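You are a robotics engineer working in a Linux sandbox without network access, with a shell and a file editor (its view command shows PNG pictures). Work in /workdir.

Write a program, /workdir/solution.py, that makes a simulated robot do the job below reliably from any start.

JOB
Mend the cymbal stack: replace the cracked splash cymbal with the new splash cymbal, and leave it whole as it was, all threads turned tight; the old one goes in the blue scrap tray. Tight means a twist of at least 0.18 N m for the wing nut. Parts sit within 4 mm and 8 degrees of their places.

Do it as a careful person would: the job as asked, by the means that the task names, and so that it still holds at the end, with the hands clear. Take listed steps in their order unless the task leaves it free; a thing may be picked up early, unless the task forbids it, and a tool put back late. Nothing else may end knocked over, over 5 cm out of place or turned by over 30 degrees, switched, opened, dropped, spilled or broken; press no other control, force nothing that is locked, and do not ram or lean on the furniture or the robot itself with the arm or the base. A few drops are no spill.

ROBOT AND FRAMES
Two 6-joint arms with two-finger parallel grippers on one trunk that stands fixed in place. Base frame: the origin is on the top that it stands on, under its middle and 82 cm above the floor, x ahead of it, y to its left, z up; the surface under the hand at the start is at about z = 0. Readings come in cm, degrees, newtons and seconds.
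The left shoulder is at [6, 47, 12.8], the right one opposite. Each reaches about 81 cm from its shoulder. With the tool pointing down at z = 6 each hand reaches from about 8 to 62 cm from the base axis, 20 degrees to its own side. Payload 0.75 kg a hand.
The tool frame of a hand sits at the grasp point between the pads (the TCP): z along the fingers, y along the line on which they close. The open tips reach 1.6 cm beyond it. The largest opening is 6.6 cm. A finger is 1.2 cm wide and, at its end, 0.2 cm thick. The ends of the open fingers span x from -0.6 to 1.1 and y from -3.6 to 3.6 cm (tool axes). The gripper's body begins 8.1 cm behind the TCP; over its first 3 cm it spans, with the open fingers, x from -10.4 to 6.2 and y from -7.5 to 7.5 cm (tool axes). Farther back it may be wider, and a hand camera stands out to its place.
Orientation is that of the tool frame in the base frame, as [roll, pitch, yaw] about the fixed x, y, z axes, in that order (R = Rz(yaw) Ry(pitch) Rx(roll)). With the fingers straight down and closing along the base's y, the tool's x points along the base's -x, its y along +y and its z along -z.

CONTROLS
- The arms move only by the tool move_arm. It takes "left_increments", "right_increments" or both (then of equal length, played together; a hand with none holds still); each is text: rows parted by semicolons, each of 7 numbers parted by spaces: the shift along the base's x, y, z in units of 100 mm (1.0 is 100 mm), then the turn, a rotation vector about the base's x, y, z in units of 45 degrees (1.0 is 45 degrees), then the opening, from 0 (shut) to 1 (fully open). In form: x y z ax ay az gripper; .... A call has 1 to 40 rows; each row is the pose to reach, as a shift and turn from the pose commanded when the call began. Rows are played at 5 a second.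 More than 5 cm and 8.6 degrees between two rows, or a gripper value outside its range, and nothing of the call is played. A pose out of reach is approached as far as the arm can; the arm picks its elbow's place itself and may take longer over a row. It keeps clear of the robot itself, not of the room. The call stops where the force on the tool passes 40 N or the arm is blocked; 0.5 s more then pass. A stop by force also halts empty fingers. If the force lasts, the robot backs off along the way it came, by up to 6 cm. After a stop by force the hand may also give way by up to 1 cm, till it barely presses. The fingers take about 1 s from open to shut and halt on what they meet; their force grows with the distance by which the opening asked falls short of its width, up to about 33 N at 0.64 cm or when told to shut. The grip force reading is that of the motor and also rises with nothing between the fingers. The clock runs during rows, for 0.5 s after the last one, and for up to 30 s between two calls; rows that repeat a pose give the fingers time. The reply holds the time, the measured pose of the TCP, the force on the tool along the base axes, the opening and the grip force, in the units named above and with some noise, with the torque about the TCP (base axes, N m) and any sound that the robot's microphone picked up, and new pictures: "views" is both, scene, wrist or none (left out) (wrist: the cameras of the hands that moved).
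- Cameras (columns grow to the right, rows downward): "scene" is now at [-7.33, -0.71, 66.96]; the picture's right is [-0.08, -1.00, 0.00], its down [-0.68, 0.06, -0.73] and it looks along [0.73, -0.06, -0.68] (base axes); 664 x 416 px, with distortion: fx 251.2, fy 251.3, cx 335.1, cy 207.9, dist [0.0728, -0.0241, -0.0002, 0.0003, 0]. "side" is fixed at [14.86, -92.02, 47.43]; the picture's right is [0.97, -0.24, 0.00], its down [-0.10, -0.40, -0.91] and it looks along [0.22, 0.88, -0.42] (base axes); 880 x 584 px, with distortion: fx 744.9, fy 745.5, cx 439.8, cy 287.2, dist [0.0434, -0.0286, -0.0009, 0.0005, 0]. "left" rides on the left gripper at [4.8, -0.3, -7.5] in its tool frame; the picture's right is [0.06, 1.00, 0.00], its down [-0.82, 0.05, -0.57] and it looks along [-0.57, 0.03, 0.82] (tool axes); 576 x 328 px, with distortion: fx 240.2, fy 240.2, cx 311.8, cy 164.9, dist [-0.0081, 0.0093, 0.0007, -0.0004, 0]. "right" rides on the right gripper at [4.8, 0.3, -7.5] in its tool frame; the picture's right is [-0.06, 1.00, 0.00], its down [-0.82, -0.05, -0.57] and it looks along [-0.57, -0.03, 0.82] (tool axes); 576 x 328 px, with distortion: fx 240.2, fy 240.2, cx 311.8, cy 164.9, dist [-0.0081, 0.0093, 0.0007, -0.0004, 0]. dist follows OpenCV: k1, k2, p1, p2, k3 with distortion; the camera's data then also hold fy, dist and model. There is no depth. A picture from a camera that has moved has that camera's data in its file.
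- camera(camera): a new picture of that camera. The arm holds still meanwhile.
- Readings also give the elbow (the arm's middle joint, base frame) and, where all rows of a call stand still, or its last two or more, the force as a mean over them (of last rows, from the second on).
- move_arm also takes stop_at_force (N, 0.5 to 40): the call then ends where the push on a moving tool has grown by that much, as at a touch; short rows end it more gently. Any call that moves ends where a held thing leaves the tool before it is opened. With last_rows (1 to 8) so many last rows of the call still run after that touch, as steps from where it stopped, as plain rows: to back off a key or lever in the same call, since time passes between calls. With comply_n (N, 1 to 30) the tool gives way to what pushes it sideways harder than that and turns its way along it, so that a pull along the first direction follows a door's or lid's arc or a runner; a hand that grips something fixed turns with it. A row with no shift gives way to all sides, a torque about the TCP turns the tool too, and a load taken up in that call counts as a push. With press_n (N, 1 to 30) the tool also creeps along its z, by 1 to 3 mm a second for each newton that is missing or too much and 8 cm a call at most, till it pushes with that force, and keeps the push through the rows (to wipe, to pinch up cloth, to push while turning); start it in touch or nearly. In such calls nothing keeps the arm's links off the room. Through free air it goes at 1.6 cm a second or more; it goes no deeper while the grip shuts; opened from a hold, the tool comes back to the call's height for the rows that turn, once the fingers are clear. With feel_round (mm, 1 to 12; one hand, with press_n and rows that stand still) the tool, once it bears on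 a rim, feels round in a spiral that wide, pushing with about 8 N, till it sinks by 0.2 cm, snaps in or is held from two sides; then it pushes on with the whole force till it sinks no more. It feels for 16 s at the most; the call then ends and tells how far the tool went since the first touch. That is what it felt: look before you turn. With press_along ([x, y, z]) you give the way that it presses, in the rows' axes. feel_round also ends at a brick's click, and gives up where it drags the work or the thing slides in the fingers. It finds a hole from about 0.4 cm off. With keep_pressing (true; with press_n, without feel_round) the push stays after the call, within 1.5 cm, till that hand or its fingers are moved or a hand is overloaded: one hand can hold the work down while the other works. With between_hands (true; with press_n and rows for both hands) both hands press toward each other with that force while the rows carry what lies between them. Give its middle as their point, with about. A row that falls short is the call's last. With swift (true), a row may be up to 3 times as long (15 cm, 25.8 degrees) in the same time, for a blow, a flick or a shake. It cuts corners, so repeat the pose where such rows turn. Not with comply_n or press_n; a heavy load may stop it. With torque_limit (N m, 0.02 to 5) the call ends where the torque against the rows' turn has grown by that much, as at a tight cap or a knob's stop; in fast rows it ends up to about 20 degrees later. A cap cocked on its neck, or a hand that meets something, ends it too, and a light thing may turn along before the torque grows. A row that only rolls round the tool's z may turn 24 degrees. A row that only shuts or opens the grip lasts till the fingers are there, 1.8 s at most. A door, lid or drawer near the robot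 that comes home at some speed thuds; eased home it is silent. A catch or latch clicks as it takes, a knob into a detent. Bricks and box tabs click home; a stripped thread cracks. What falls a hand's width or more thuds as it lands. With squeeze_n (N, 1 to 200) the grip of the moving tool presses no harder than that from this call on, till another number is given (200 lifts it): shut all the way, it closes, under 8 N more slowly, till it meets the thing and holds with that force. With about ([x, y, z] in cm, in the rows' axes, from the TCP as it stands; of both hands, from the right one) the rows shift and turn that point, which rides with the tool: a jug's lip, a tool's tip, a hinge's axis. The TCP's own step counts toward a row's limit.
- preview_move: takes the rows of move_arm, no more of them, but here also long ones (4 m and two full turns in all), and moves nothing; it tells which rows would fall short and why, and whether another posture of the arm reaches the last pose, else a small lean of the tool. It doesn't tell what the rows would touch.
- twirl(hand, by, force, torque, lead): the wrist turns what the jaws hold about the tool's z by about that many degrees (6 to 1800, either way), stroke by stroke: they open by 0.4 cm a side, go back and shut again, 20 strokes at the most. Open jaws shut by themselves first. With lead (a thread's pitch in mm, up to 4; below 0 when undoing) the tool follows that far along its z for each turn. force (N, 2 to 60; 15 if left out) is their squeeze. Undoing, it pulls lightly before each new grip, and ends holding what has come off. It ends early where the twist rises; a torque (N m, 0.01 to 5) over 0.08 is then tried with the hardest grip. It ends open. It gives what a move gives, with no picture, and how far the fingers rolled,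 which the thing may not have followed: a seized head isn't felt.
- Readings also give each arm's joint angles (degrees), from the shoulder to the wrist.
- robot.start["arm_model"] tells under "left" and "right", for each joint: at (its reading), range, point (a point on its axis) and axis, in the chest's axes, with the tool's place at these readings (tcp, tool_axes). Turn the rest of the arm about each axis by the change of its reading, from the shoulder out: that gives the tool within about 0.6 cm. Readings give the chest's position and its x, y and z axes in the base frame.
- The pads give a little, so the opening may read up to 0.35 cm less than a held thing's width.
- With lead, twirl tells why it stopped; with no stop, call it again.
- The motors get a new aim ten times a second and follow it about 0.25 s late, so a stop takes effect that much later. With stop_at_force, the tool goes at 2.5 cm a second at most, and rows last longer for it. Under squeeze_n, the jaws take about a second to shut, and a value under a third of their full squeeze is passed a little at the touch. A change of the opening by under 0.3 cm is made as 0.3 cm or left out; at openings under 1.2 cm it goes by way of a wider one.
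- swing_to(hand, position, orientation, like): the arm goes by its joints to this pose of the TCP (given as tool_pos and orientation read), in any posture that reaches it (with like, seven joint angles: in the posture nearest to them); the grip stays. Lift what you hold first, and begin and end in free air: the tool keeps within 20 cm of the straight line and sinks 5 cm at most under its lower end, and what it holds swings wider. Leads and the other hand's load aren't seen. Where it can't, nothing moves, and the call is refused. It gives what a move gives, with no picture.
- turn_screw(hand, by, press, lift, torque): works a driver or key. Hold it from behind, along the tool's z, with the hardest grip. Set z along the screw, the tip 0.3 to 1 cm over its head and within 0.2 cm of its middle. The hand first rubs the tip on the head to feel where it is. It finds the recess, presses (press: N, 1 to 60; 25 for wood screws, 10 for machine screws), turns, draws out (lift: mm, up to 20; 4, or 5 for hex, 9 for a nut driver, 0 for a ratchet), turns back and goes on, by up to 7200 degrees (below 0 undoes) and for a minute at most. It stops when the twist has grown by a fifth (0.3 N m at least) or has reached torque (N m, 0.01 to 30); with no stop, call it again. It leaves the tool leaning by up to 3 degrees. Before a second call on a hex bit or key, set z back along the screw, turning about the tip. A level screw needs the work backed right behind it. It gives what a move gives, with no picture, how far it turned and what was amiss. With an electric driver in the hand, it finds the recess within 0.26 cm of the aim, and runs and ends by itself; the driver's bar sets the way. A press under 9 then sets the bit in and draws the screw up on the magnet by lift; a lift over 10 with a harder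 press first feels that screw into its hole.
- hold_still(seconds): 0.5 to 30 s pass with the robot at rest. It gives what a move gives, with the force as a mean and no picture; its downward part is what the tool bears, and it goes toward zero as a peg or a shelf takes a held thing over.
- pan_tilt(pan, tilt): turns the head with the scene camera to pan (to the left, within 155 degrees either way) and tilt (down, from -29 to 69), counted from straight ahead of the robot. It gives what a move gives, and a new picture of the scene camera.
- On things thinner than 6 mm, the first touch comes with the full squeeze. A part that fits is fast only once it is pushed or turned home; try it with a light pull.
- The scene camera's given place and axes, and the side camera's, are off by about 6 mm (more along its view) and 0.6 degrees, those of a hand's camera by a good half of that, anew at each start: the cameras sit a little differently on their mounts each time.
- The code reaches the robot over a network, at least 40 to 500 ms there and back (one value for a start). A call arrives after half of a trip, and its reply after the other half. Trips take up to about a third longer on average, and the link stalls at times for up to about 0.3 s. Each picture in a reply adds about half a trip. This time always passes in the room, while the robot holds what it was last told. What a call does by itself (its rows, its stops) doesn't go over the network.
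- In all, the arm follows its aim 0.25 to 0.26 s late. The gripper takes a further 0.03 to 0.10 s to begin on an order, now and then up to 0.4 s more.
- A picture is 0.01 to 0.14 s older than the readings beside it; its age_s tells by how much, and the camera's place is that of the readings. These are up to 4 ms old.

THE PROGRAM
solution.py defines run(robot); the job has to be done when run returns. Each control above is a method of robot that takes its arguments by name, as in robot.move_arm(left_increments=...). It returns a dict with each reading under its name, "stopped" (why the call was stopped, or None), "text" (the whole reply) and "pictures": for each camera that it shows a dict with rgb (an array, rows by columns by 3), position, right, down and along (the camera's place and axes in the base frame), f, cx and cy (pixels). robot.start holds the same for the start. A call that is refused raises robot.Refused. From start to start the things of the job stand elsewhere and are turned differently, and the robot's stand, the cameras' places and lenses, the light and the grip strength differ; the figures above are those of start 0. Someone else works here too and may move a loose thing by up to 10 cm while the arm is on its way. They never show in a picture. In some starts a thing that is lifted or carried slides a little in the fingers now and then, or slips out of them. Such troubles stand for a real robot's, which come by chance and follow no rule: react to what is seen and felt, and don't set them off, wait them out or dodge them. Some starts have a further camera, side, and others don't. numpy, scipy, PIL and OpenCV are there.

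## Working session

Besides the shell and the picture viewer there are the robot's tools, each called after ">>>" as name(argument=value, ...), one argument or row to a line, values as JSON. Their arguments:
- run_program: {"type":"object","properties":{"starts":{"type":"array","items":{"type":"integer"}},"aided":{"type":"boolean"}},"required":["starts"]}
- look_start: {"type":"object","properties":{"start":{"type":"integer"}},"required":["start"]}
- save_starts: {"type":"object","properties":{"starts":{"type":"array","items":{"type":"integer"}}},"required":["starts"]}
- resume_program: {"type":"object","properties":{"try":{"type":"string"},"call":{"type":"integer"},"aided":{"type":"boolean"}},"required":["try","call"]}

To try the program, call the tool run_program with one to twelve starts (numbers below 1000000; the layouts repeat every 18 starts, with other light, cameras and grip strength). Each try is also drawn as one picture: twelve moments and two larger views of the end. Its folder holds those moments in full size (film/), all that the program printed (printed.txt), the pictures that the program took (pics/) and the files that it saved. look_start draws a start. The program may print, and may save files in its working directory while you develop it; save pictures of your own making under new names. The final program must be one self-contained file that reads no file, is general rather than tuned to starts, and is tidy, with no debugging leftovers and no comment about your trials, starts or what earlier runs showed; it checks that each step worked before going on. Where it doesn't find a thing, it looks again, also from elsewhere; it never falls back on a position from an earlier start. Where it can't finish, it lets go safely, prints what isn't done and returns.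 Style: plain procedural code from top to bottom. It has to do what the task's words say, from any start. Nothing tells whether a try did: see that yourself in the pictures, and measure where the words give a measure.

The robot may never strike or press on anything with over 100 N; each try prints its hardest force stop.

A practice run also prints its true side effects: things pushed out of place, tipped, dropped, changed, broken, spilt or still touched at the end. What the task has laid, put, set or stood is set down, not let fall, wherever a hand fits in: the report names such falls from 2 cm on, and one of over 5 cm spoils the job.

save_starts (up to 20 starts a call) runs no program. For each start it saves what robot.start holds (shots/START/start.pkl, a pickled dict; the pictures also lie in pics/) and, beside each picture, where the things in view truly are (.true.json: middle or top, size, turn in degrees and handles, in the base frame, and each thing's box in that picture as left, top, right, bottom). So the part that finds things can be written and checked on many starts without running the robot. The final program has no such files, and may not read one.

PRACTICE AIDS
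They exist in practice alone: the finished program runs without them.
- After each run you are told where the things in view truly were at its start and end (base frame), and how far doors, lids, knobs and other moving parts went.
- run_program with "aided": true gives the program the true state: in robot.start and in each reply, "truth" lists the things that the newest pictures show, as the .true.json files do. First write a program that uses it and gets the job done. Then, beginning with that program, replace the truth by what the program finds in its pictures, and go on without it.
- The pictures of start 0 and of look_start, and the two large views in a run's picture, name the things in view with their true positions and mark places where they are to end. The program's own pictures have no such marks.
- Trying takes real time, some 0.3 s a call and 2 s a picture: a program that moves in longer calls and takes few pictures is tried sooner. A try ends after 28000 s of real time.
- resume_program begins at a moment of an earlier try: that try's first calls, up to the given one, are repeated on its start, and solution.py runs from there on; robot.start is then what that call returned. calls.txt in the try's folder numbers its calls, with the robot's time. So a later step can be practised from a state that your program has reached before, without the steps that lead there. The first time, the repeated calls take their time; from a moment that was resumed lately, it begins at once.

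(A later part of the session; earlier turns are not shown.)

```bash
cd /workdir && cat src/a_head.py src/b_arm.py src/c_room.py
```

```text
"""Mend the cymbal stack.

The stack is taken apart from the top (wing nut, bell cymbal, red felt, cracked splash), the
cracked splash is laid in the scrap tray, and the stack is built up again with the new splash.

Lengths are in cm and angles in degrees. A pose is a 4 x 4 matrix in the base frame. The joints
read a few degrees wrong, so each arm first learns its errors by looking at the cymbals.
"""
from itertools import product
from types import SimpleNamespace

import cv2
import numpy as np
from scipy.spatial import ConvexHull
from scipy.spatial.transform import Rotation

UP = np.array([0.0, 0.0, 1.0])
HANDS = ("left", "right")

# The parts. Places on the board are counted from the foot of the stand's rod, with x away from
# the robot; heights of a part are counted from its lowest point.
MAT_MIDDLE, MAT_SIZE, MAT_TOP = (-2.5, -0.5), (27.6, 73.7), 0.8
TRAY_MIDDLE, TRAY_WIDTH, TRAY_FLOOR, TRAY_TOP = (-2.5, -25.0), 23.4, 1.2, 3.5
NEW_PEG, SPARE_PEG = (1.0, 26.0), (-12.5, 13.0)
ROD_TOP = 13.0
NEW_RIM, SPLASH_RIM, FELT_SEAT, BELL_RIM, NUT_SEAT = 4.24, 6.15, 8.4, 9.13, 11.0
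SPLASH = SimpleNamespace(radius=10.0, height=2.2, slope=10.0)
BELL = SimpleNamespace(radius=7.0, height=1.85, slope=12.0)
THREAD_PITCH, THREAD_LENGTH = 0.125, 0.76
# The wrist's reading (N m) at which the nut counts as firm: 0.18, the wrist's friction and a margin.
FIRM = 0.3


class Unfinished(Exception):
    """The job cannot go on."""


class Missed(Exception):
    """A step did not work and can be tried again."""


# ---------------------------------------------------------------------------------- geometry

def unit(v):
    return np.asarray(v, float) / (np.linalg.norm(v) + 1e-12)


def cross(a, b):
    return np.array([a[1] * b[2] - a[2] * b[1], a[2] * b[0] - a[0] * b[2], a[0] * b[1] - a[1] * b[0]])


def rotation(vector):
    return cv2.Rodrigues(np.radians(np.asarray(vector, float)))[0]


def rotation_vector(matrix):
    return Rotation.from_matrix(matrix[:3, :3]).as_rotvec(degrees=True)


def pose_of(place=(0, 0, 0), axes=np.eye(3)):
    pose = np.eye(4)
    pose[:3, :3], pose[:3, 3] = axes, place
    return pose


def inverse(pose):
    return pose_of(-pose[:3, 3] @ pose[:3, :3], pose[:3, :3].T)


def carry(pose, points):
    return np.asarray(points, float) @ pose[:3, :3].T + pose[:3, 3]


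def shifted(pose, shift):
    return pose_of(pose[:3, 3] + shift, pose[:3, :3])


def turning(vector, pivot=(0, 0, 0)):
    axes = rotation(vector)
    return pose_of(pivot - axes @ np.asarray(pivot, float), axes)


def nudge(change, pivot):
    """The motion that turns by change[3:] about the pivot and shifts by change[:3]."""
    return shifted(turning(change[3:], pivot), change[:3])


def change_of(motion, pivot):
    return np.r_[carry(motion, pivot) - pivot, rotation_vector(motion)]


def difference(goal, pose):
    return np.r_[goal[:3, 3] - pose[:3, 3], rotation_vector(goal[:3, :3] @ pose[:3, :3].T)]


def between(first, last, share):
    return nudge(difference(last, first) * share, first[:3, 3]) @ first


def axes_from(z, x):
    z = unit(z)
    x = unit(x - z * np.dot(x, z))
    return np.column_stack([x, cross(z, x), z])


def heading(azimuth):
    return np.array([np.cos(np.radians(azimuth)), np.sin(np.radians(azimuth)), 0.0])


def azimuth_of(v):
    return np.degrees(np.arctan2(v[1], v[0]))


def angle_between(a, b):
    return np.degrees(np.arctan2(np.linalg.norm(cross(a, b)), np.dot(a, b)))


def angle_about(axis, a, b):
    return np.degrees(np.arctan2(axis @ cross(a, b), a @ b - (a @ axis) * (b @ axis)))


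def tool_axes(azimuth, pitch, roll):
    """Fingers toward the azimuth, pitched down; the camera is below at roll 0 and left at 90."""
    z = heading(azimuth) * np.cos(np.radians(pitch)) - UP * np.sin(np.radians(pitch))
    left = heading(azimuth + 90)
    return axes_from(z, cross(left, z) * np.cos(np.radians(roll)) + left * np.sin(np.radians(roll)))


# -------------------------------------------------------------------------------- the arms

JOINTS = [0, 1, 3, 4, 5, 6]
# Half the band within which friction keeps each joint from following its command.
PLAY = np.array([0.12, 0.58, 0.42, 0.16, 0.16, 0.18])
# How far each joint gives under the weight of a level upper arm, forearm and hand.
GIVE = np.array([[0, 0.9, 0, 0, 0, 0], [0, 0.55, 0.4, 0, 0, 0], [0, 0.15, 0.08, 0.48, 0.25, 0]])
# Likely size of an arm's errors: joint zeros, its foot's shift and lean, the camera's mount.
ERROR_SIZE = np.array([1.2, 1.0, 1.0, 3.0, 2.0, 2.0, 0.7, 0.7, 0.3, 0.4, 0.4, 0.3, 0.3, 0.3, 0.35, 0.35, 0.35])


def chain(arm, angles):
    """The tool's pose at these joint angles, with a point on each joint's axis and the axes."""
    motion, points, axes = np.eye(4), [], []
    for point, axis, angle in zip(arm.points, arm.axes, angles):
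        points.append(carry(motion, point))
        axes.append(motion[:3, :3] @ axis)
        motion = motion @ turning(axis * angle, point)
    return motion @ arm.tool, np.array(points), np.array(axes)


def jacobian(arm, angles):
    tool, points, axes = chain(arm, angles)
    return np.vstack([np.radians(np.cross(axes, tool[:3, 3] - points)).T, axes.T])


def droop(arm, angles):
    tool, points, axes = chain(arm, angles)
    links = np.array([unit(points[2] - points[1]), unit(points[4] - points[2]), tool[:3, 2]])
    return (GIVE * (np.cross(UP, links) @ axes.T)).sum(axis=0)


def footing(arm, errors):
    return nudge(np.r_[errors[6:11], 0], arm.points[0])


def true_tool(arm, angles=None, errors=None):
    angles = arm.angles if angles is None else angles
    errors = arm.errors if errors is None else errors
    return footing(arm, errors) @ chain(arm, angles + errors[:6])[0]


def true_camera(arm, angles, errors):
    return true_tool(arm, angles, errors) @ nudge(errors[11:], arm.mount[:3, 3]) @ arm.mount


def angles_for(arm, pose):
    """The joint readings at which the tool truly has this pose, or None."""
    pose = inverse(footing(arm, arm.errors)) @ pose
    shoulder, elbow, wrist = arm.points[[1, 2, 4]]
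    upper, fore, hand = elbow - shoulder, wrist - elbow, arm.tool[:3, 3] - wrist
    reach = pose[:3, 3] - pose[:3, 2] * np.linalg.norm(hand) - shoulder
    bend = (reach @ reach - upper @ upper - fore @ fore) / (2 * np.linalg.norm(upper) * np.linalg.norm(fore))
    if abs(bend) > 1:
        return None
    axes, q = arm.axes, np.zeros(6)
    q[0] = angle_about(axes[0], cross(axes[1], UP), reach)
    q[2] = np.degrees(np.arccos(bend)) - angle_about(axes[2], upper, fore)
    q[1] = angle_about(axes[1], upper + rotation(axes[2] * q[2]) @ fore, rotation(-axes[0] * q[0]) @ reach)
    rest = chain(arm, q)[0][:3, :3]
    rest = arm.tool[:3, :3] @ rest.T @ pose[:3, :3] @ arm.tool[:3, :3].T
    q[4] = angle_between(hand, rest @ hand)
    q[3] = angle_about(axes[3], rotation(axes[4] * q[4]) @ hand, rest @ hand)
    q[5] = angle_about(axes[5], axes[4], rotation(-axes[4] * q[4]) @ rotation(-axes[3] * q[3]) @ rest @ axes[4])
    for _ in range(2):
        slope = jacobian(arm, q)
        q += np.linalg.solve(slope.T @ slope + 1e-4 * np.eye(6), slope.T @ difference(pose, chain(arm, q)[0]))
    q -= arm.errors[:6]
    return q if (q > arm.limits[:, 0]).all() and (q < arm.limits[:, 1]).all() else None


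def set_up_arm(start, name):
    model = start["arm_model"][name]
    chest = pose_of(start["chest position"], axes_from(start["chest axes"][2], np.array(start["chest axes"][0])))
    arm = SimpleNamespace(name=name, side=1 if name == "left" else -1, limits=np.array(model["range"])[JOINTS])
    arm.points = carry(chest, np.array(model["point"])[JOINTS])
    arm.axes = np.array([chest[:3, :3] @ unit(model["axis"][i]) for i in JOINTS])
    arm.tool = chest @ pose_of(model["tcp"], axes_from(model["tool_axes"][2], np.array(model["tool_axes"][0])))
    at = np.array(model["at"])[JOINTS]
    arm.tool, arm.points, arm.axes = chain(arm, -at)
    arm.mount = inverse(chain(arm, at)[0]) @ given_pose(start["pictures"][name])
    arm.errors, arm.spread, arm.sightings = np.zeros(len(ERROR_SIZE)), np.diag(ERROR_SIZE ** 2), []
    arm.command, arm.in_step = at, False
    arm.opening, arm.held = 1.0, None
    return arm


def take_readings(cell, reply):
    """Keeps a reply's readings; the tool's place refines the coarsely rounded joint angles."""
    cell.reply = reply
    for arm in cell.arms.values():
        angles = np.array(reply[arm.name + "_joint angles"])[JOINTS]
        slope = jacobian(arm, angles)[:3]
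        miss = reply[arm.name + "_tool_pos"] - chain(arm, angles)[0][:3, 3]
        arm.angles = angles + slope.T @ np.linalg.solve(slope @ slope.T + 0.1 * np.eye(3), miss)
        arm.width = reply[arm.name + "_gripper_width"]
        arm.force = np.array(reply[arm.name + "_ft_force"])  #dev
        if arm.held and arm.width < arm.held.gripped_width / 2:
            trace("LOST", arm.held.name, arm.width, carry(true_tool(arm), arm.held.in_hand[:3, 3]))  #dev
            let_go(arm, None)
    return reply


def note_held(arm, part, in_hand):
    arm.held, part.pose, part.in_hand, part.gripped_width = part, None, in_hand, arm.width


def let_go(arm, pose):
    """Notes that the hand's part now rests at this pose, or somewhere unknown."""
    arm.held.pose, arm.held.last_place = pose, carry(true_tool(arm), arm.held.in_hand[:3, 3])
    arm.held = None


def send_rows(cell, arm, commands, openings, **options):
    """Plays commanded joint angles as rows. Returns why the call was stopped, or None."""
    first, openings = chain(arm, arm.command)[0], np.broadcast_to(openings, len(commands))
    rows, turn = [], np.zeros(3)
    for angles, opening in zip(commands, openings):
        change = difference(chain(arm, angles)[0], first)
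        turn = min(change[3:], change[3:] - 360 * unit(change[3:]), key=lambda v: np.linalg.norm(v - turn))
        rows.append(np.r_[change[:3] / 10, turn / 45, opening])
    text = "; ".join(" ".join(f"{value:.5f}" for value in row) for row in rows)
    part = arm.held
    reply = take_readings(cell, cell.robot.move_arm(views="none", **{arm.name + "_increments": text}, **options))
    arm.command, arm.opening = commands[-1], openings[-1]
    if reply["stopped"] or np.abs(arm.command - arm.angles).max() > 6:
        arm.command, arm.in_step = arm.angles - droop(arm, arm.angles), False
    if part and not arm.held:
        raise Missed(f"the {part.name} slipped out of the fingers")
    return reply["stopped"]


def get_in_step(cell, arm):
    """Rows count from the commanded pose, which is unknown after a stop: this sets it anew."""
    position, orientation, angles = (cell.reply[f"{arm.name}_{key}"] for key in ("tool_pos", "orientation", "joint angles"))
    arm.command, arm.in_step = arm.angles, True
    take_readings(cell, cell.robot.swing_to(hand=arm.name, position=position, orientation=orientation, like=angles))


def play(cell, arm, path, opening=None):
    """Leads the joints through a list of angles, each command ahead by the joint's friction band."""
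    lead = np.clip(arm.command + droop(arm, arm.angles) - arm.angles, -PLAY, PLAY)
    commands = [arm.command]
    for before, angles in zip([arm.angles] + list(path), path):
        lead = np.clip(lead + 4 * (angles - before), -PLAY, PLAY)
        commands += in_rows(arm, commands[-1], angles - droop(arm, angles) + lead, 4.5, 7.0)
    commands = commands[1:] + commands[-1:]
    while commands:
        count = 1
        while count < min(40, len(commands)) and angle_turned(arm, arm.command, commands[count]) < 110:
            count += 1
        stopped = send_rows(cell, arm, commands[:count], arm.opening if opening is None else opening)
        if stopped:
            return stopped
        commands = commands[count:]
    return None


def angle_turned(arm, first, last):
    return np.linalg.norm(difference(chain(arm, last)[0], chain(arm, first)[0])[3:])


def in_rows(arm, first, last, step=3.0, turn=6.0):
    """A straight line in joint space, cut into rows."""
    parts = 1 + int(np.abs(last - first).max() / 15)
    poses = [chain(arm, angles)[0] for angles in np.linspace(first, last, parts + 1)]
    steps = np.linalg.norm([difference(b, a).reshape(2, 3) for a, b in zip(poses, poses[1:])], axis=2)
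    return list(np.linspace(first, last, 2 + int(parts * (steps / [step, turn]).max()))[1:])


def line_of(arm, poses, step):
    """Joint angles along straight lines from the present pose through these poses."""
    path, before = [], true_tool(arm)
    for pose in poses:
        change = difference(pose, before)
        count = int(np.ceil(max(np.linalg.norm(change[:3]) / step, np.linalg.norm(change[3:]) / min(5, 4 * step), 1)))
        path += [angles_for(arm, between(before, pose, (k + 1) / count)) for k in range(count)]
        before = pose
    if any(angles is None for angles in path) or np.abs(np.diff([arm.angles] + path, axis=0)).max() > 40:
        raise Missed(f"the {arm.name} arm cannot follow a line that the step needs")
    return path


def glide(cell, arm, *poses, step=1.0, opening=None):
    if play(cell, arm, line_of(arm, poses, step), opening):
        raise Missed(f"the {arm.name} hand met something in its way")


def settle(cell, arm, pose, within=(0.08, 0.08, 0.25), point=(0, 0, 0)):
    """Trims the joints until this point of the tool is within these distances of its place.

    The shoulder and the elbow move in jerks, so they are left alone where the others can do it.
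    """
    point, allowed = np.asarray(point, float), np.r_[within, 1.2, 1.2, 1.2]
    for _ in range(12):
        tool = true_tool(arm)
        miss = change_of(pose @ inverse(tool), carry(tool, point)) / allowed
        if np.abs(miss).max() < 1:
            return True
        slope = jacobian(arm, arm.angles)
        slope[:3] += np.cross(np.radians(slope[3:]).T, tool[:3, :3] @ point).T
        for used in ([1, 0, 0, 1, 1, 1], [1, 0, 1, 1, 1, 1], [1, 1, 0, 1, 1, 1], [1, 1, 1, 1, 1, 1]):
            effect = slope * used / allowed[:, None]
            trim = np.linalg.solve(effect.T @ effect + 0.2 * np.eye(6), effect.T @ miss)
            if np.abs(miss - effect @ trim).max() < 0.65:
                break
        ahead = arm.command + droop(arm, arm.angles) - arm.angles
        slack = np.sign(trim) * np.maximum(0, 0.9 * PLAY - np.sign(trim) * ahead)
        change = np.where(np.abs(trim) > 0.04, slack + 0.75 * trim, 0)
        shares = np.linspace(0, 1, 4 + int(np.abs(change).max()))[1:]
        if send_rows(cell, arm, [arm.command + change * share for share in [*shares, 1]], arm.opening):
            break
    trace("settle failed", miss)  #dev
    return False


def twist_of(arm, angles=None):
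    """The last joint's angle, counted clockwise as seen from behind the hand."""
    return (arm.angles if angles is None else angles)[5] * np.sign(arm.axes[5] @ arm.tool[:3, 2])


def roll_hand(cell, arm, angle, step=15.0, rests=1, **options):
    """Turns the last joint alone, clockwise as seen from behind the hand."""
    count = max(1, int(np.ceil(abs(angle) / (step if arm.in_step else min(step, 8)))))
    turns = np.outer(np.minimum(np.arange(count + rests) + 1, count) / count, np.eye(6)[5] * twist_of(arm, [angle] * 6))
    return send_rows(cell, arm, arm.command + turns, arm.opening, **options)


def set_fingers(cell, arm, opening, rows=2, **options):
    return send_rows(cell, arm, [arm.command] * rows, opening, **options)


# ---------------------------------------------------------------------- keeping clear of things

# Points on the hand's surface in the tool frame: rail, cameras and wrist.
HAND_POINTS = np.array(
    [(x, y, z) for x in (-2.4, 2.4) for y in (-7.5, -3.7, 0, 3.7, 7.5) for z in (-7.9, -10.9)]
    + [(x, y, z) for x in (-10.4, -7) for y in (-2.5, 2.5) for z in (-9, -14.5)]
    + [(6.2, y, z) for y in (-1.3, 1.3) for z in (-7, -10)]
    + [(x, y, z) for x in (-3.2, 3.2) for y in (-3, 3) for z in (-14, -18, -22)], float)
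# Sections through a finger: z, the span along x, and the thickness outward from the pad.
FINGER_SECTIONS = np.array([(-6.2, -2.4, 2.6, 2.5), (-4.2, -2.0, 3.0, 2.5), (-1.5, -1.4, 1.8, 1.3), (1.7, -0.45, 0.95, 0.25)])
FINGER = np.array([(np.interp(z, *FINGER_SECTIONS.T[[0, x]]), out * np.interp(z, *FINGER_SECTIONS.T[[0, 3]]), z)
                   for z in (1.7, 0.7, -0.4, -1.5, -2.8, -4.2, -6.2) for x in (1, 2) for out in (0, 1)])


def finger_points(width, side):
    return (FINGER + [0, width / 2, 0]) * [1, side, 1]


def cylinder_gap(points, middle, radius, low, high):
    across = np.hypot(points[:, 0] - middle[0], points[:, 1] - middle[1]) - radius
    along = np.maximum(low - points[:, 2], points[:, 2] - high)
    return np.where((across > 0) & (along > 0), np.hypot(across, along), np.maximum(across, along))


def rod_gap(points, first, last, radius):
    share = np.clip((points - first) @ (last - first) / np.sum((last - first) ** 2), 0, 1)
    return np.linalg.norm(points - first - share[:, None] * (last - first), axis=1) - radius


def part_gap(part, points):
    local = carry(inverse(part.pose), points)
    out = np.hypot(local[:, 0], local[:, 1])
    top = np.interp(out, [3.0, 4.5, part.radius], [part.height, 0.6 * part.height, 0.2]) if part.is_cymbal else part.height
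    return cylinder_gap(local, (0, 0), part.radius, 0, top)


def hand_points(arm, tool, fingers=True):
    points = [HAND_POINTS]
    if fingers:
        points += [finger_points(max(arm.width, 6.6 * arm.opening), side) for side in (1, -1)]
        if arm.held:
            points.append(carry(arm.held.in_hand, arm.held.hull))
    return carry(tool, np.vstack(points))


def things_gap(cell, points, but=None):
    """How far these points stay from the stand, the pegs, the tray's walls and the parts."""
    local = carry(inverse(cell.board), points)
    gaps = [cylinder_gap(local, cell.stand, 6.6, 0, 3.5), cylinder_gap(local, cell.stand, 0.6, 0, ROD_TOP),
            cylinder_gap(local, NEW_PEG, 1.6, 0, 7.5), cylinder_gap(local, SPARE_PEG, 1.6, 0, 6.5)]
    x, y, z = carry(inverse(cell.tray), points).T
    gaps.append(np.maximum(np.abs(np.maximum(np.abs(x), np.abs(y)) - TRAY_WIDTH / 2 + 0.1) - 0.2, z - TRAY_TOP))
    gaps += [part_gap(part, points) for part in cell.parts if part.pose is not None and part is not but]
    return min(gap.min() for gap in gaps)


def floor_under(cell, points):
    over_tray = np.abs(carry(inverse(cell.tray), points)[..., :2]).max(axis=-1) < TRAY_WIDTH / 2
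    on_mat = (np.abs(carry(inverse(cell.board), points)[..., :2] - MAT_MIDDLE) < np.array(MAT_SIZE) / 2).all(axis=-1)
    return np.where(over_tray, TRAY_FLOOR, np.where(on_mat, MAT_TOP, 0.0))


def room_gap(cell, points):
    """How far these points stay from the table, the things on it, the leaflet, the wall and the mast."""
    x, y, z = carry(inverse(cell.board), points).T
    gaps = [z - MAT_TOP, rod_gap(points, np.zeros(3), cell.mast_top, 3.0), cylinder_gap(points, (0, 0), 5.5, 0, 9),
            np.maximum.reduce([0.83 * (13 - x) + 0.55 * z, z - 27, np.abs(y) - 34]), 33 - x]
    gaps += [cylinder_gap(points, arm.points[0], 11, 0, 9) for arm in cell.arms.values()]
    return min(things_gap(cell, points), *(gap.min() for gap in gaps))


def clearance(cell, arm, angles, fingers=True):
    """The least room that the arm has at these angles; joints near a limit count as little room."""
    tool = true_tool(arm, angles)
    points = hand_points(arm, tool, fingers)
    joints = chain(arm, angles)[1]
    gaps = [room_gap(cell, points), room_gap(cell, joints[2:5]) - 3.5,
            rod_gap(points, joints[0], joints[1], 5.0).min(), rod_gap(points, joints[1], joints[2], 3.5).min(),
            (angles[4] - 12) / 2, (117 - angles[4]) / 2, (angles[2] - 20) / 2, (158 - angles[2]) / 2,
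            (angles - arm.limits[:, 0]).min() / 2, (arm.limits[:, 1] - angles).min() / 2]
    other = other_arm(cell, arm)
    joints = chain(other, other.angles)[1]
    gaps += [rod_gap(points, joints[i], joints[j], 4.5).min() for i, j in ((1, 2), (2, 4))]
    others = hand_points(other, true_tool(other), fingers)
    gaps.append(np.sqrt(((points[:, None] - others) ** 2).sum(axis=2).min()) - 2)
    return min(gaps)


def other_arm(cell, arm):
    return cell.arms["left" if arm.name == "right" else "right"]


def line_is_clear(cell, arm, first, last, least):
    """The line keeps 2.5 cm of room; near an end, no less than that end has."""
    count = int(np.abs((last - first) * [1, 1, 1, 0.5, 0.5, 0.3]).max() / 2.5) + 2
    for k in sorted(range(1, count), key=lambda k: k % 4):
        wanted = min(2.5, least[0] - 0.2 + 0.3 * k, least[1] - 0.2 + 0.3 * (count - k))
        if clearance(cell, arm, first + (last - first) * k / count) < wanted:
            return False
    return True


def route(cell, arm, goal):
    """Corners in joint space of a clear way to the goal, or None."""
    first = arm.angles
    room = clearance(cell, arm, first), clearance(cell, arm, goal)
    if line_is_clear(cell, arm, first, goal, room):
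        return [goal]
    chance = np.random.default_rng(0)
    ends = [[], []]
    for draw in range(400):
        via = between(true_tool(arm, first), true_tool(arm, goal), chance.uniform(-0.1, 1.1))
        via = nudge(np.r_[chance.normal([0, 0, 8], 5), chance.normal(0, 12, 3)], via[:3, 3]) @ via
        via = angles_for(arm, via) if draw % 2 else first + (goal - first) * chance.uniform() + chance.normal(
            [0, -8, -8, 0, 0, 0], 15)
        if via is None or clearance(cell, arm, via) < 3:
            continue
        reached = line_is_clear(cell, arm, first, via, (room[0], 3)), line_is_clear(cell, arm, via, goal, (3, room[1]))
        if all(reached):
            return [via, goal]
        for end in (0, 1):
            if reached[end]:
                ends[end].append(via)
                for partner in ends[1 - end][:3]:
                    if line_is_clear(cell, arm, via, partner, (3, 3)):
                        return [via, partner, goal] if end == 0 else [partner, via, goal]
    return None


def travel(cell, arm, pose, opening=None):
    """Takes the tool to the pose by a clear way."""
    for _ in range(3):
        if not arm.in_step:
            get_in_step(cell, arm)
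        goal = angles_for(arm, pose)
        corners = None if goal is None else route(cell, arm, goal)
        if corners is None:
            trace("no route", arm.angles, goal, clearance(cell, arm, arm.angles), goal is not None and clearance(cell, arm, goal))  #dev
            break
        step = 2.0 if arm.held else 3.0
        path = sum((in_rows(arm, a, b, step) for a, b in zip([arm.angles] + corners, corners)), [])
        stopped = play(cell, arm, path, opening)
        if not stopped and np.linalg.norm(true_tool(arm)[:3, 3] - pose[:3, 3]) < 1.5:
            return
    raise Missed(f"the {arm.name} arm finds no clear way")
```

```bash
cd /workdir && cat src/f_find.py src/d_see_parts.py ks.py
```

```text
# ------------------------------------------------------------------------- finding the parts again

def fit_part(cell, view, part, guesses, spread, pivot=None, shape=None, search=True):
    """The pose near one of these at which the part lies on the picture's edges, and how well it does."""
    fits = []
    for searching, pose in product((False, True) if search else (False,), guesses):
        middle = carry(pose, UP * part.height / 2) if pivot is None else pivot
        own = likeness(view, ring(pose, 0.6 * part.radius, 0.35 * part.height, 40)[:, 0]) if part is cell.bell else None
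        for stage in (searching, False):
            outline = unhidden(cell, view, outline_of(view, shape or part, pose), but=part)
            fit = fit_outline(view, outline, spread, middle, stage, own)
            pose = fit.pose = fit.motion @ pose
        fit.good = fit.share > (0.7 if part.is_cymbal else 0.5) and fit.count > 40
        fit.good &= part is not cell.felt or np.median(redness(view, ring(pose, 1.2, 1.9, 8)[:, 0])) > 0.1
        fits.append(fit)
        if fit.good and fit.share > 0.93:
            break
    fit = max(fits, key=lambda fit: (fit.good, fit.share))
    trace("fit", part.name, carry(inverse(cell.board), fit.pose[:3, 3]), rotation_vector(fit.pose), share=fit.share, n=fit.count, miss=fit.miss)  #dev
    return fit


def redness(view, points):
    red, green, blue = np.moveaxis(sample(cv2.blur(view.shade, (5, 5)), project(view, points)), -1, 0)
    return (red - 2 * green + blue) / (red + 0.02)


def see_again(cell, view, part, shift=0.4, lean=2.0, guesses=None):
    """Corrects the pose of a resting part from a picture. Tells whether the part is there."""
    spread = spread_of(shift, shift, 0.2, lean, lean, 10 if part is cell.nut else 0.01)
    fit = fit_part(cell, view, part, guesses or [part.pose], spread)
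    note(cell, "again", view, part, fit.pose)  #dev
    if fit.good:
        part.pose, part.last_place = fit.pose, fit.pose[:3, 3]
    return fit.good


def see_held(cell, arm):
    """Measures how the part sits in the fingers: a cymbal from the head, the others from the hand."""
    part = arm.held
    view = look(cell, "scene" if part.is_cymbal else arm.name)
    tool = true_tool(arm)
    pivot, pose = carry(tool, UP * 0.6), tool @ part.in_hand
    fits = []
    for wide in (1, 3):
        sizes = (0.3, 0.1, 0.3, 2.0, 2.0, 1.0) if part.is_cymbal else (0.15, 0.03, 0.15, 0.7, 3.0, 1.0)
        spread = spread_of(*np.multiply(sizes, wide), axes=tool[:3, :3])
        shape = squashed(part, 0.92) if part is cell.felt else part
        fits.append(fit_part(cell, view, part, [pose], spread, pivot, shape))
        if fits[-1].share > 0.8:
            break
    fit = max(fits, key=lambda fit: fit.share)
    if part is cell.felt:
        fits = [fit_part(cell, view, part, [fit.pose], spread, pivot, squashed(part, share), search=False)
                for share in np.arange(0.83, 1.0, 0.02)]
        fit = min(fits, key=lambda fit: fit.miss)
    note(cell, "held", view, part, fit.pose)  #dev
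    trace("held change", change_of(inverse(tool) @ fit.pose @ inverse(part.in_hand), part.in_hand[:3, 3]))  #dev
    if fit.good:
        part.in_hand = inverse(tool) @ fit.pose
    return fit.good


def resting_axes(cell, part):
    """The ways in which the part may lie on a flat top, each with the height of its origin."""
    if part is cell.nut:
        return [(rotation(UP * spin), 0.0) for spin in range(0, 180, 15)]
    return [(np.eye(3), 0.0)]


def poses_on_rod(cell, part):
    spins = range(0, 180, 30) if part is cell.nut else [0]
    return [on_stand(cell, part.seat + rise) @ turning(UP * spin) for spin in spins for rise in (0, 0.7)]


def search_view(cell, view, part, around, reach):
    """Tries the part's outline at all places near this one and fits it at the likeliest."""
    field = edge_directions(view, 2.0)
    tile = np.array(list(product(np.arange(-3, 3, 0.3), np.arange(-3, 3, 0.3), [0.0])))
    steps = np.arange(-round(reach / 6), round(reach / 6) + 1) * 6
    guesses = []
    for middle in np.array(list(product(steps + around[0], steps + around[1], [0.0]))):
        places = middle + tile
        places[:, 2] = floor_under(cell, places)
        places = places[in_sight(view, places + UP)]
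        if part is cell.felt and len(places):
            places = places[redness(view, places + UP * 1.6) > 0.1]
        for axes, height in resting_axes(cell, part) if len(places) else []:
            outline = outline_of(view, part, pose_of(places.mean(axis=0) + UP * height, axes)) - places.mean(axis=0)
            outline = outline[::1 + len(outline) // 70]
            scores = agreement(field, *pixels_and_normals(view, outline + places[:, None, None])) / len(outline)
            guesses.append((scores.max(), pose_of(places[scores.argmax()] + UP * height, axes)))
    guesses.sort(key=lambda guess: -guess[0])
    trace("guesses", [(round(float(g[0]), 2), carry(inverse(cell.board), g[1][:3, 3]).round(1).tolist()) for g in guesses[:4]])  #dev
    return bool(guesses) and see_again(cell, view, part, 0.25, 1.0, [pose for _, pose in guesses[:4]])


def look_from(cell, arm, target, distance, turns=(0, 30, -30, 60, -60)):
    """A picture of the target by this hand's camera, or None if the hand cannot get there."""
    outward = azimuth_of(target - arm.points[0])
    for turn, pitch, roll in product(turns, (65, 80, 50, 35), (0, 180)):
        pose = aimed_at(target, tool_axes(outward + turn, pitch, roll), distance, 25)
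        angles = angles_for(arm, pose)
        if angles is not None and clearance(cell, arm, angles) > 3:
            travel(cell, arm, pose)
            return look(cell, arm.name)
    return None


def find_part(cell, part):
    """Looks for a part that is not where it was: on the rod, near its last place, then all over."""
    part.pose = None
    free = [arm for arm in cell.arms.values() if not arm.held]
    around = part.last_place * [1, 1, 0] + UP
    for arm in free:
        set_fingers(cell, arm, 1.0)
    stations = [(around, 28, (0, 30, -30)), (around, 30, (50, 70)), (around, 30, (-50, -70))]
    stations += [(on_board(cell, x, y, 1)[:3, 3], 32, (0, 30, -30)) for x in (-14, 4) for y in (0, -22, 22)]
    for target, distance, turns in stations:
        arm = min(free, key=lambda arm: np.linalg.norm(target - arm.points[0]))
        view = look_from(cell, arm, target, distance, turns)
        if view is None:
            continue
        if np.linalg.norm(around - on_stand(cell, 1)[:3, 3]) < 3:
            if see_again(cell, view, part, 0.15, 4, poses_on_rod(cell, part)) and on_rod(cell, part):
                return
            part.pose = None
        if search_view(cell, view, part, target, 18):
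            return
    raise Unfinished(f"the {part.name} was not found again")


def see_tray(cell):
    """Corrects the tray's pose from its blue patch in the head's picture. Tells how far it had moved, or None."""
    view = look(cell, "scene")
    red, _, blue = np.moveaxis(view.shade, -1, 0)
    view.shade = view.light = np.dstack([4 * np.clip((blue - red) / (blue + red + 0.05), 0.05, 0.25)] * 3)
    box = solid_of(np.array(list(product(*[(0.25 - TRAY_WIDTH / 2, TRAY_WIDTH / 2 - 0.25)] * 2, (MAT_TOP, TRAY_TOP)))))
    pose = cell.tray
    for shift, turn in ((4, 10), (0.6, 2)):
        outline = unhidden(cell, view, carry(pose, silhouette(carry(inverse(pose), view.pose[:3, 3]), box))[::2])
        fit = fit_outline(view, outline, spread_of(shift, shift, 0.01, 0.01, 0.01, turn), pose[:3, 3])
        pose = fit.motion @ pose
    trace("tray", difference(pose, cell.tray), share=fit.share, n=fit.count)  #dev
    if fit.share < 0.4 or fit.count < 40:
        return None
    before, cell.tray = cell.tray, pose
    return np.linalg.norm(pose[:3, 3] - before[:3, 3])
# ------------------------------------------------------------------------------------- the parts

def solid_of(corners):
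    return SimpleNamespace(corners=corners, planes=np.unique(ConvexHull(corners).equations.round(4), axis=0))


def drum(radius, low, high):
    count = 12 + 4 * int(radius * 4)
    return solid_of(np.vstack([ring(np.eye(4), radius, height, count)[:, 0] for height in (low, high)]))


def circles(*sizes):
    return np.vstack([ring(np.eye(4), radius, height, 12 + 4 * int(radius * 4)) for radius, height in sizes])


def cymbal(name, shape, seat):
    rings = ((1, 0, 18), (0.65, 0.3, 12), (0.3, 0.6, 6), (0.01, 1, 1))
    hull = np.vstack([ring(np.eye(4), out * shape.radius, up * shape.height, count)[:, 0] for out, up, count in rings])
    return SimpleNamespace(name=name, seat=seat, hull=hull, is_cymbal=True, entry=shape.height - 0.1, **vars(shape))


def small_part(name, seat, solids, creases, squeeze):
    corners = np.vstack([solid.corners for solid in solids])
    radius, height = np.hypot(corners[:, 0], corners[:, 1]).max(), corners[:, 2].max()
    hull = np.vstack([ring(np.eye(4), radius, z, 6)[:, 0] for z in (0, height)])
    return SimpleNamespace(name=name, seat=seat, hull=hull, is_cymbal=False, entry=0.0, radius=radius, height=height,
                           solids=solids, creases=creases, squeeze=squeeze)


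def squashed(part, share):
    """The soft part as it looks when it is pressed to this share of its width."""
    solids = [solid_of(solid.corners * [1, share, 1]) for solid in part.solids]
    return small_part(part.name, part.seat, solids, part.creases * [1, share, 1], part.squeeze)


def set_up_parts(cell):
    """A part's frame has its origin under its middle and z along its hole; the nut's wings lie along y."""
    wings = [solid_of(np.array(list(product((-0.22, 0.22), (0.85 * side, 2.57 * side), (0.85, 2.7))))) for side in (1, -1)]
    cell.nut = small_part("wing nut", NUT_SEAT, [drum(1.6, 0, 0.35), drum(0.9, 0.35, 2.0)] + wings,
                          circles((0.9, 2.0), (0.42, 2.0), (0.42, 0)), squeeze=200)
    cell.felt = small_part("red felt", FELT_SEAT, [drum(1.7, 0, 2.4)],
                           circles((1.7, 0), (1.7, 2.4), (0.56, 0), (0.56, 2.4)), squeeze=2.5)
    cell.bell = cymbal("bell cymbal", BELL, BELL_RIM)
    cell.cracked = cymbal("cracked splash", SPLASH, SPLASH_RIM)
    cell.new = cymbal("new splash", SPLASH, SPLASH_RIM)
    cell.parts = [cell.nut, cell.bell, cell.felt, cell.cracked, cell.new]
    cell.order = [cell.new, cell.felt, cell.bell, cell.nut]
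    cell.tight = False


def on_board(cell, x, y, z):
    return cell.board @ pose_of((x, y, z))


def on_stand(cell, height):
    return on_board(cell, *cell.stand, height)


def lay_out(cell, board):
    """Puts all things where they belong on a board with this pose."""
    cell.board, cell.stand = board, np.zeros(2)
    cell.tray = on_board(cell, *TRAY_MIDDLE, 0)
    for part in cell.parts:
        part.pose = on_board(cell, *NEW_PEG, NEW_RIM) if part is cell.new else on_stand(cell, part.seat)
        part.last_place = part.pose[:3, 3]


def entry_of(cell, part):
    """Where the rod enters the part, counted from the rod's foot."""
    return carry(inverse(on_stand(cell, 0)) @ pose_now(cell, part), UP * part.entry)


def round_rod(cell, part):
    x, y, z = entry_of(cell, part)
    return np.hypot(x, y) < 0.7 and 5 < z < ROD_TOP - 0.4


def on_rod(cell, part):
    return part.pose is not None and round_rod(cell, part)


def stack_of(cell):
    return sorted((part for part in cell.parts if on_rod(cell, part)), key=lambda part: part.seat)


def move_stand(cell, shift):
    """Notes that the loose stand has shifted on the board, with all that is on its rod."""
    trace("STAND", cell.stand, shift)  #dev
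    for part in stack_of(cell):
        part.pose = shifted(part.pose, cell.board[:3, :2] @ shift)
    cell.stand = cell.stand + shift


def lean_of(part):
    return angle_between(part.pose[:3, 2], UP)


def in_tray(cell, part):
    if part.pose is None:
        return False
    pose = inverse(cell.tray) @ part.pose
    return np.abs(pose[:2, 3]).max() < 5 and pose[2, 3] < TRAY_FLOOR + 0.7 and angle_between(pose[:3, 2], UP) < 5


# offline kinematic simulation of the planners (no physics, no pictures)
import sys,glob,pickle,subprocess,traceback,io,contextlib,collections,time,numpy as np
from types import SimpleNamespace
subprocess.run('python build.py src/z_run.py final /workdir/lib_final.py',shell=True)
import lib_final as L
np.set_printoptions(precision=2,suppress=True,linewidth=200)
BASE=sorted(glob.glob('runs/058_start*/c_6[0-9]_*.pkl')+glob.glob('runs/058_start*/c_5[0-9]_*.pkl'))
LAYOUTS=[(28.3,0),(38.3,-10),(38.3,10),(38.3,-5),(33.3,-5),(33.3,5)]
class Refused(Exception): pass
LOG=[]; RNG=None; SLIDE=0
def caller(k=2):
    f=sys._getframe(k); return f.f_code.co_name
def play(cell,arm,path,opening=None):
    arm.angles=arm.command=np.array(path[-1]); arm.in_step=True
    if opening is not None:
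        arm.opening=opening
        if not arm.held: arm.width=6.6*opening
def settle(cell,arm,pose,*a):
    q=L.angles_for(arm,pose)
    if q is not None: play(cell,arm,[q])
    return True
def set_fingers(cell,arm,opening,**k):
    arm.opening=opening; arm.width=6.6*opening if opening>0 or caller()!='grip_wings' else 5.1
def take_hold(cell,arm,part,in_hand,widths):
    arm.opening=0; arm.width=np.mean(widths); L.note_held(arm,part,in_hand); return True
def roll_hand(cell,arm,angle,*a,**k):
    arm.angles=arm.command=arm.angles+np.eye(6)[5]*L.twist_of(arm,[angle]*6)
def see_held(cell,arm):
    if SLIDE and RNG.uniform()<SLIDE:
        p=arm.held; d=RNG.normal(size=3)*[.5,0,.5,][:3]
        p.in_hand=L.nudge(np.r_[d,0,RNG.normal()*6,0],(0,0,.6))@p.in_hand
    return True
real_best=L.best_plan
def best_plan(cell,arm,plans,enough=2.5):
    who=caller(); who+=':'+(arm.held.name.split()[0] if arm.held else getattr(sys._getframe(1).f_locals.get('part'),'name','-').split()[0]); t=time.process_time()
    try: p=real_best(cell,arm,plans,enough)
    except L.Missed: LOG.append((who,0,time.process_time()-t)); raise
    LOG.append((who,p.room,time.process_time()-t)); return p
def fit_part(cell,view,part,guesses,*a,**k): return SimpleNamespace(good=True,pose=guesses[0].copy())
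def stub():
    L.play,L.settle,L.set_fingers,L.take_hold,L.roll_hand,L.see_held,L.best_plan,L.fit_part=play,settle,set_fingers,take_hold,roll_hand,see_held,best_plan,fit_part
    L.look=lambda *a:None; L.see_tray=lambda c:0.0; L.get_in_step=lambda c,a:None; L.brace=lambda *a:None
    L.nut_is_firm=lambda c,a:(set_fingers(c,a,1.0),c.nut.pose[2,3]<10.93)[1]
    L.learn_from=lambda c,a,v:a.sightings.append(0)
def make(seed,place=None,yaw=0,scale=1.0):
    global RNG; RNG=rng=np.random.default_rng(seed)
    d=pickle.load(open(BASE[seed%len(BASE)],'rb'))[1]; cell=SimpleNamespace(**d); cell.robot=SimpleNamespace(Refused=Refused); cell.setbacks=0
    L.set_up_parts(cell)
    place=LAYOUTS[seed%6] if place is None else place
    L.lay_out(cell,L.pose_of((*(np.array(place)+rng.normal(size=2)*.5),0),L.rotation(L.UP*(yaw+rng.normal()*.6))))
    for a in cell.arms.values():
        a.errors=rng.normal(size=17)*L.ERROR_SIZE*scale; a.held=None; a.opening=1.0; a.width=6.6; play(cell,a,[L.angles_for(a,L.rest_pose(a))])
    return cell,place
def job(args):
    global SLIDE
    seed,mode=args; stub(); LOG.clear(); SLIDE=.25 if 's' in mode else 0
    r=np.random.default_rng(seed+999)
    cell,place=make(seed) if 'w' not in mode else make(seed,(r.uniform(27,40),r.uniform(-11,11)),r.uniform(-5,5))
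    out=io.StringIO(); end='done'
    with contextlib.redirect_stdout(out):
        try:
            for a in cell.arms.values(): a.sightings=[]; L.learn_arm(cell,a); L.stand_by(cell,a); LOG.append(('learn',len(a.sightings),0))
            L.mend(cell)
        except (L.Unfinished,L.Missed) as e: end=str(e)
        except Exception: end=traceback.format_exc()
    return seed,place,end,list(LOG),out.getvalue()
if __name__=='__main__':
    from multiprocessing import Pool
    n=int(sys.argv[1]); mode=sys.argv[2] if len(sys.argv)>2 else ''
    res=Pool(2).map(job,[(s,mode) for s in range(n)],1)
    by=collections.defaultdict(list)
    for seed,place,end,log,out in res:
        if end!='done' or out: print(seed,np.array(place),end,dict(collections.Counter(out.splitlines())),[w for w,r,t in log if r==0][:1])
        for w,r,t in log[:40]: by[w].append((r,t))
    for w,v in by.items(): v=np.array(v); print('%-24s n %3d room'%(w,len(v)),np.percentile(v[:,0],[0,2,10,50]),'cpu max %.1f'%v[:,1].max())
```

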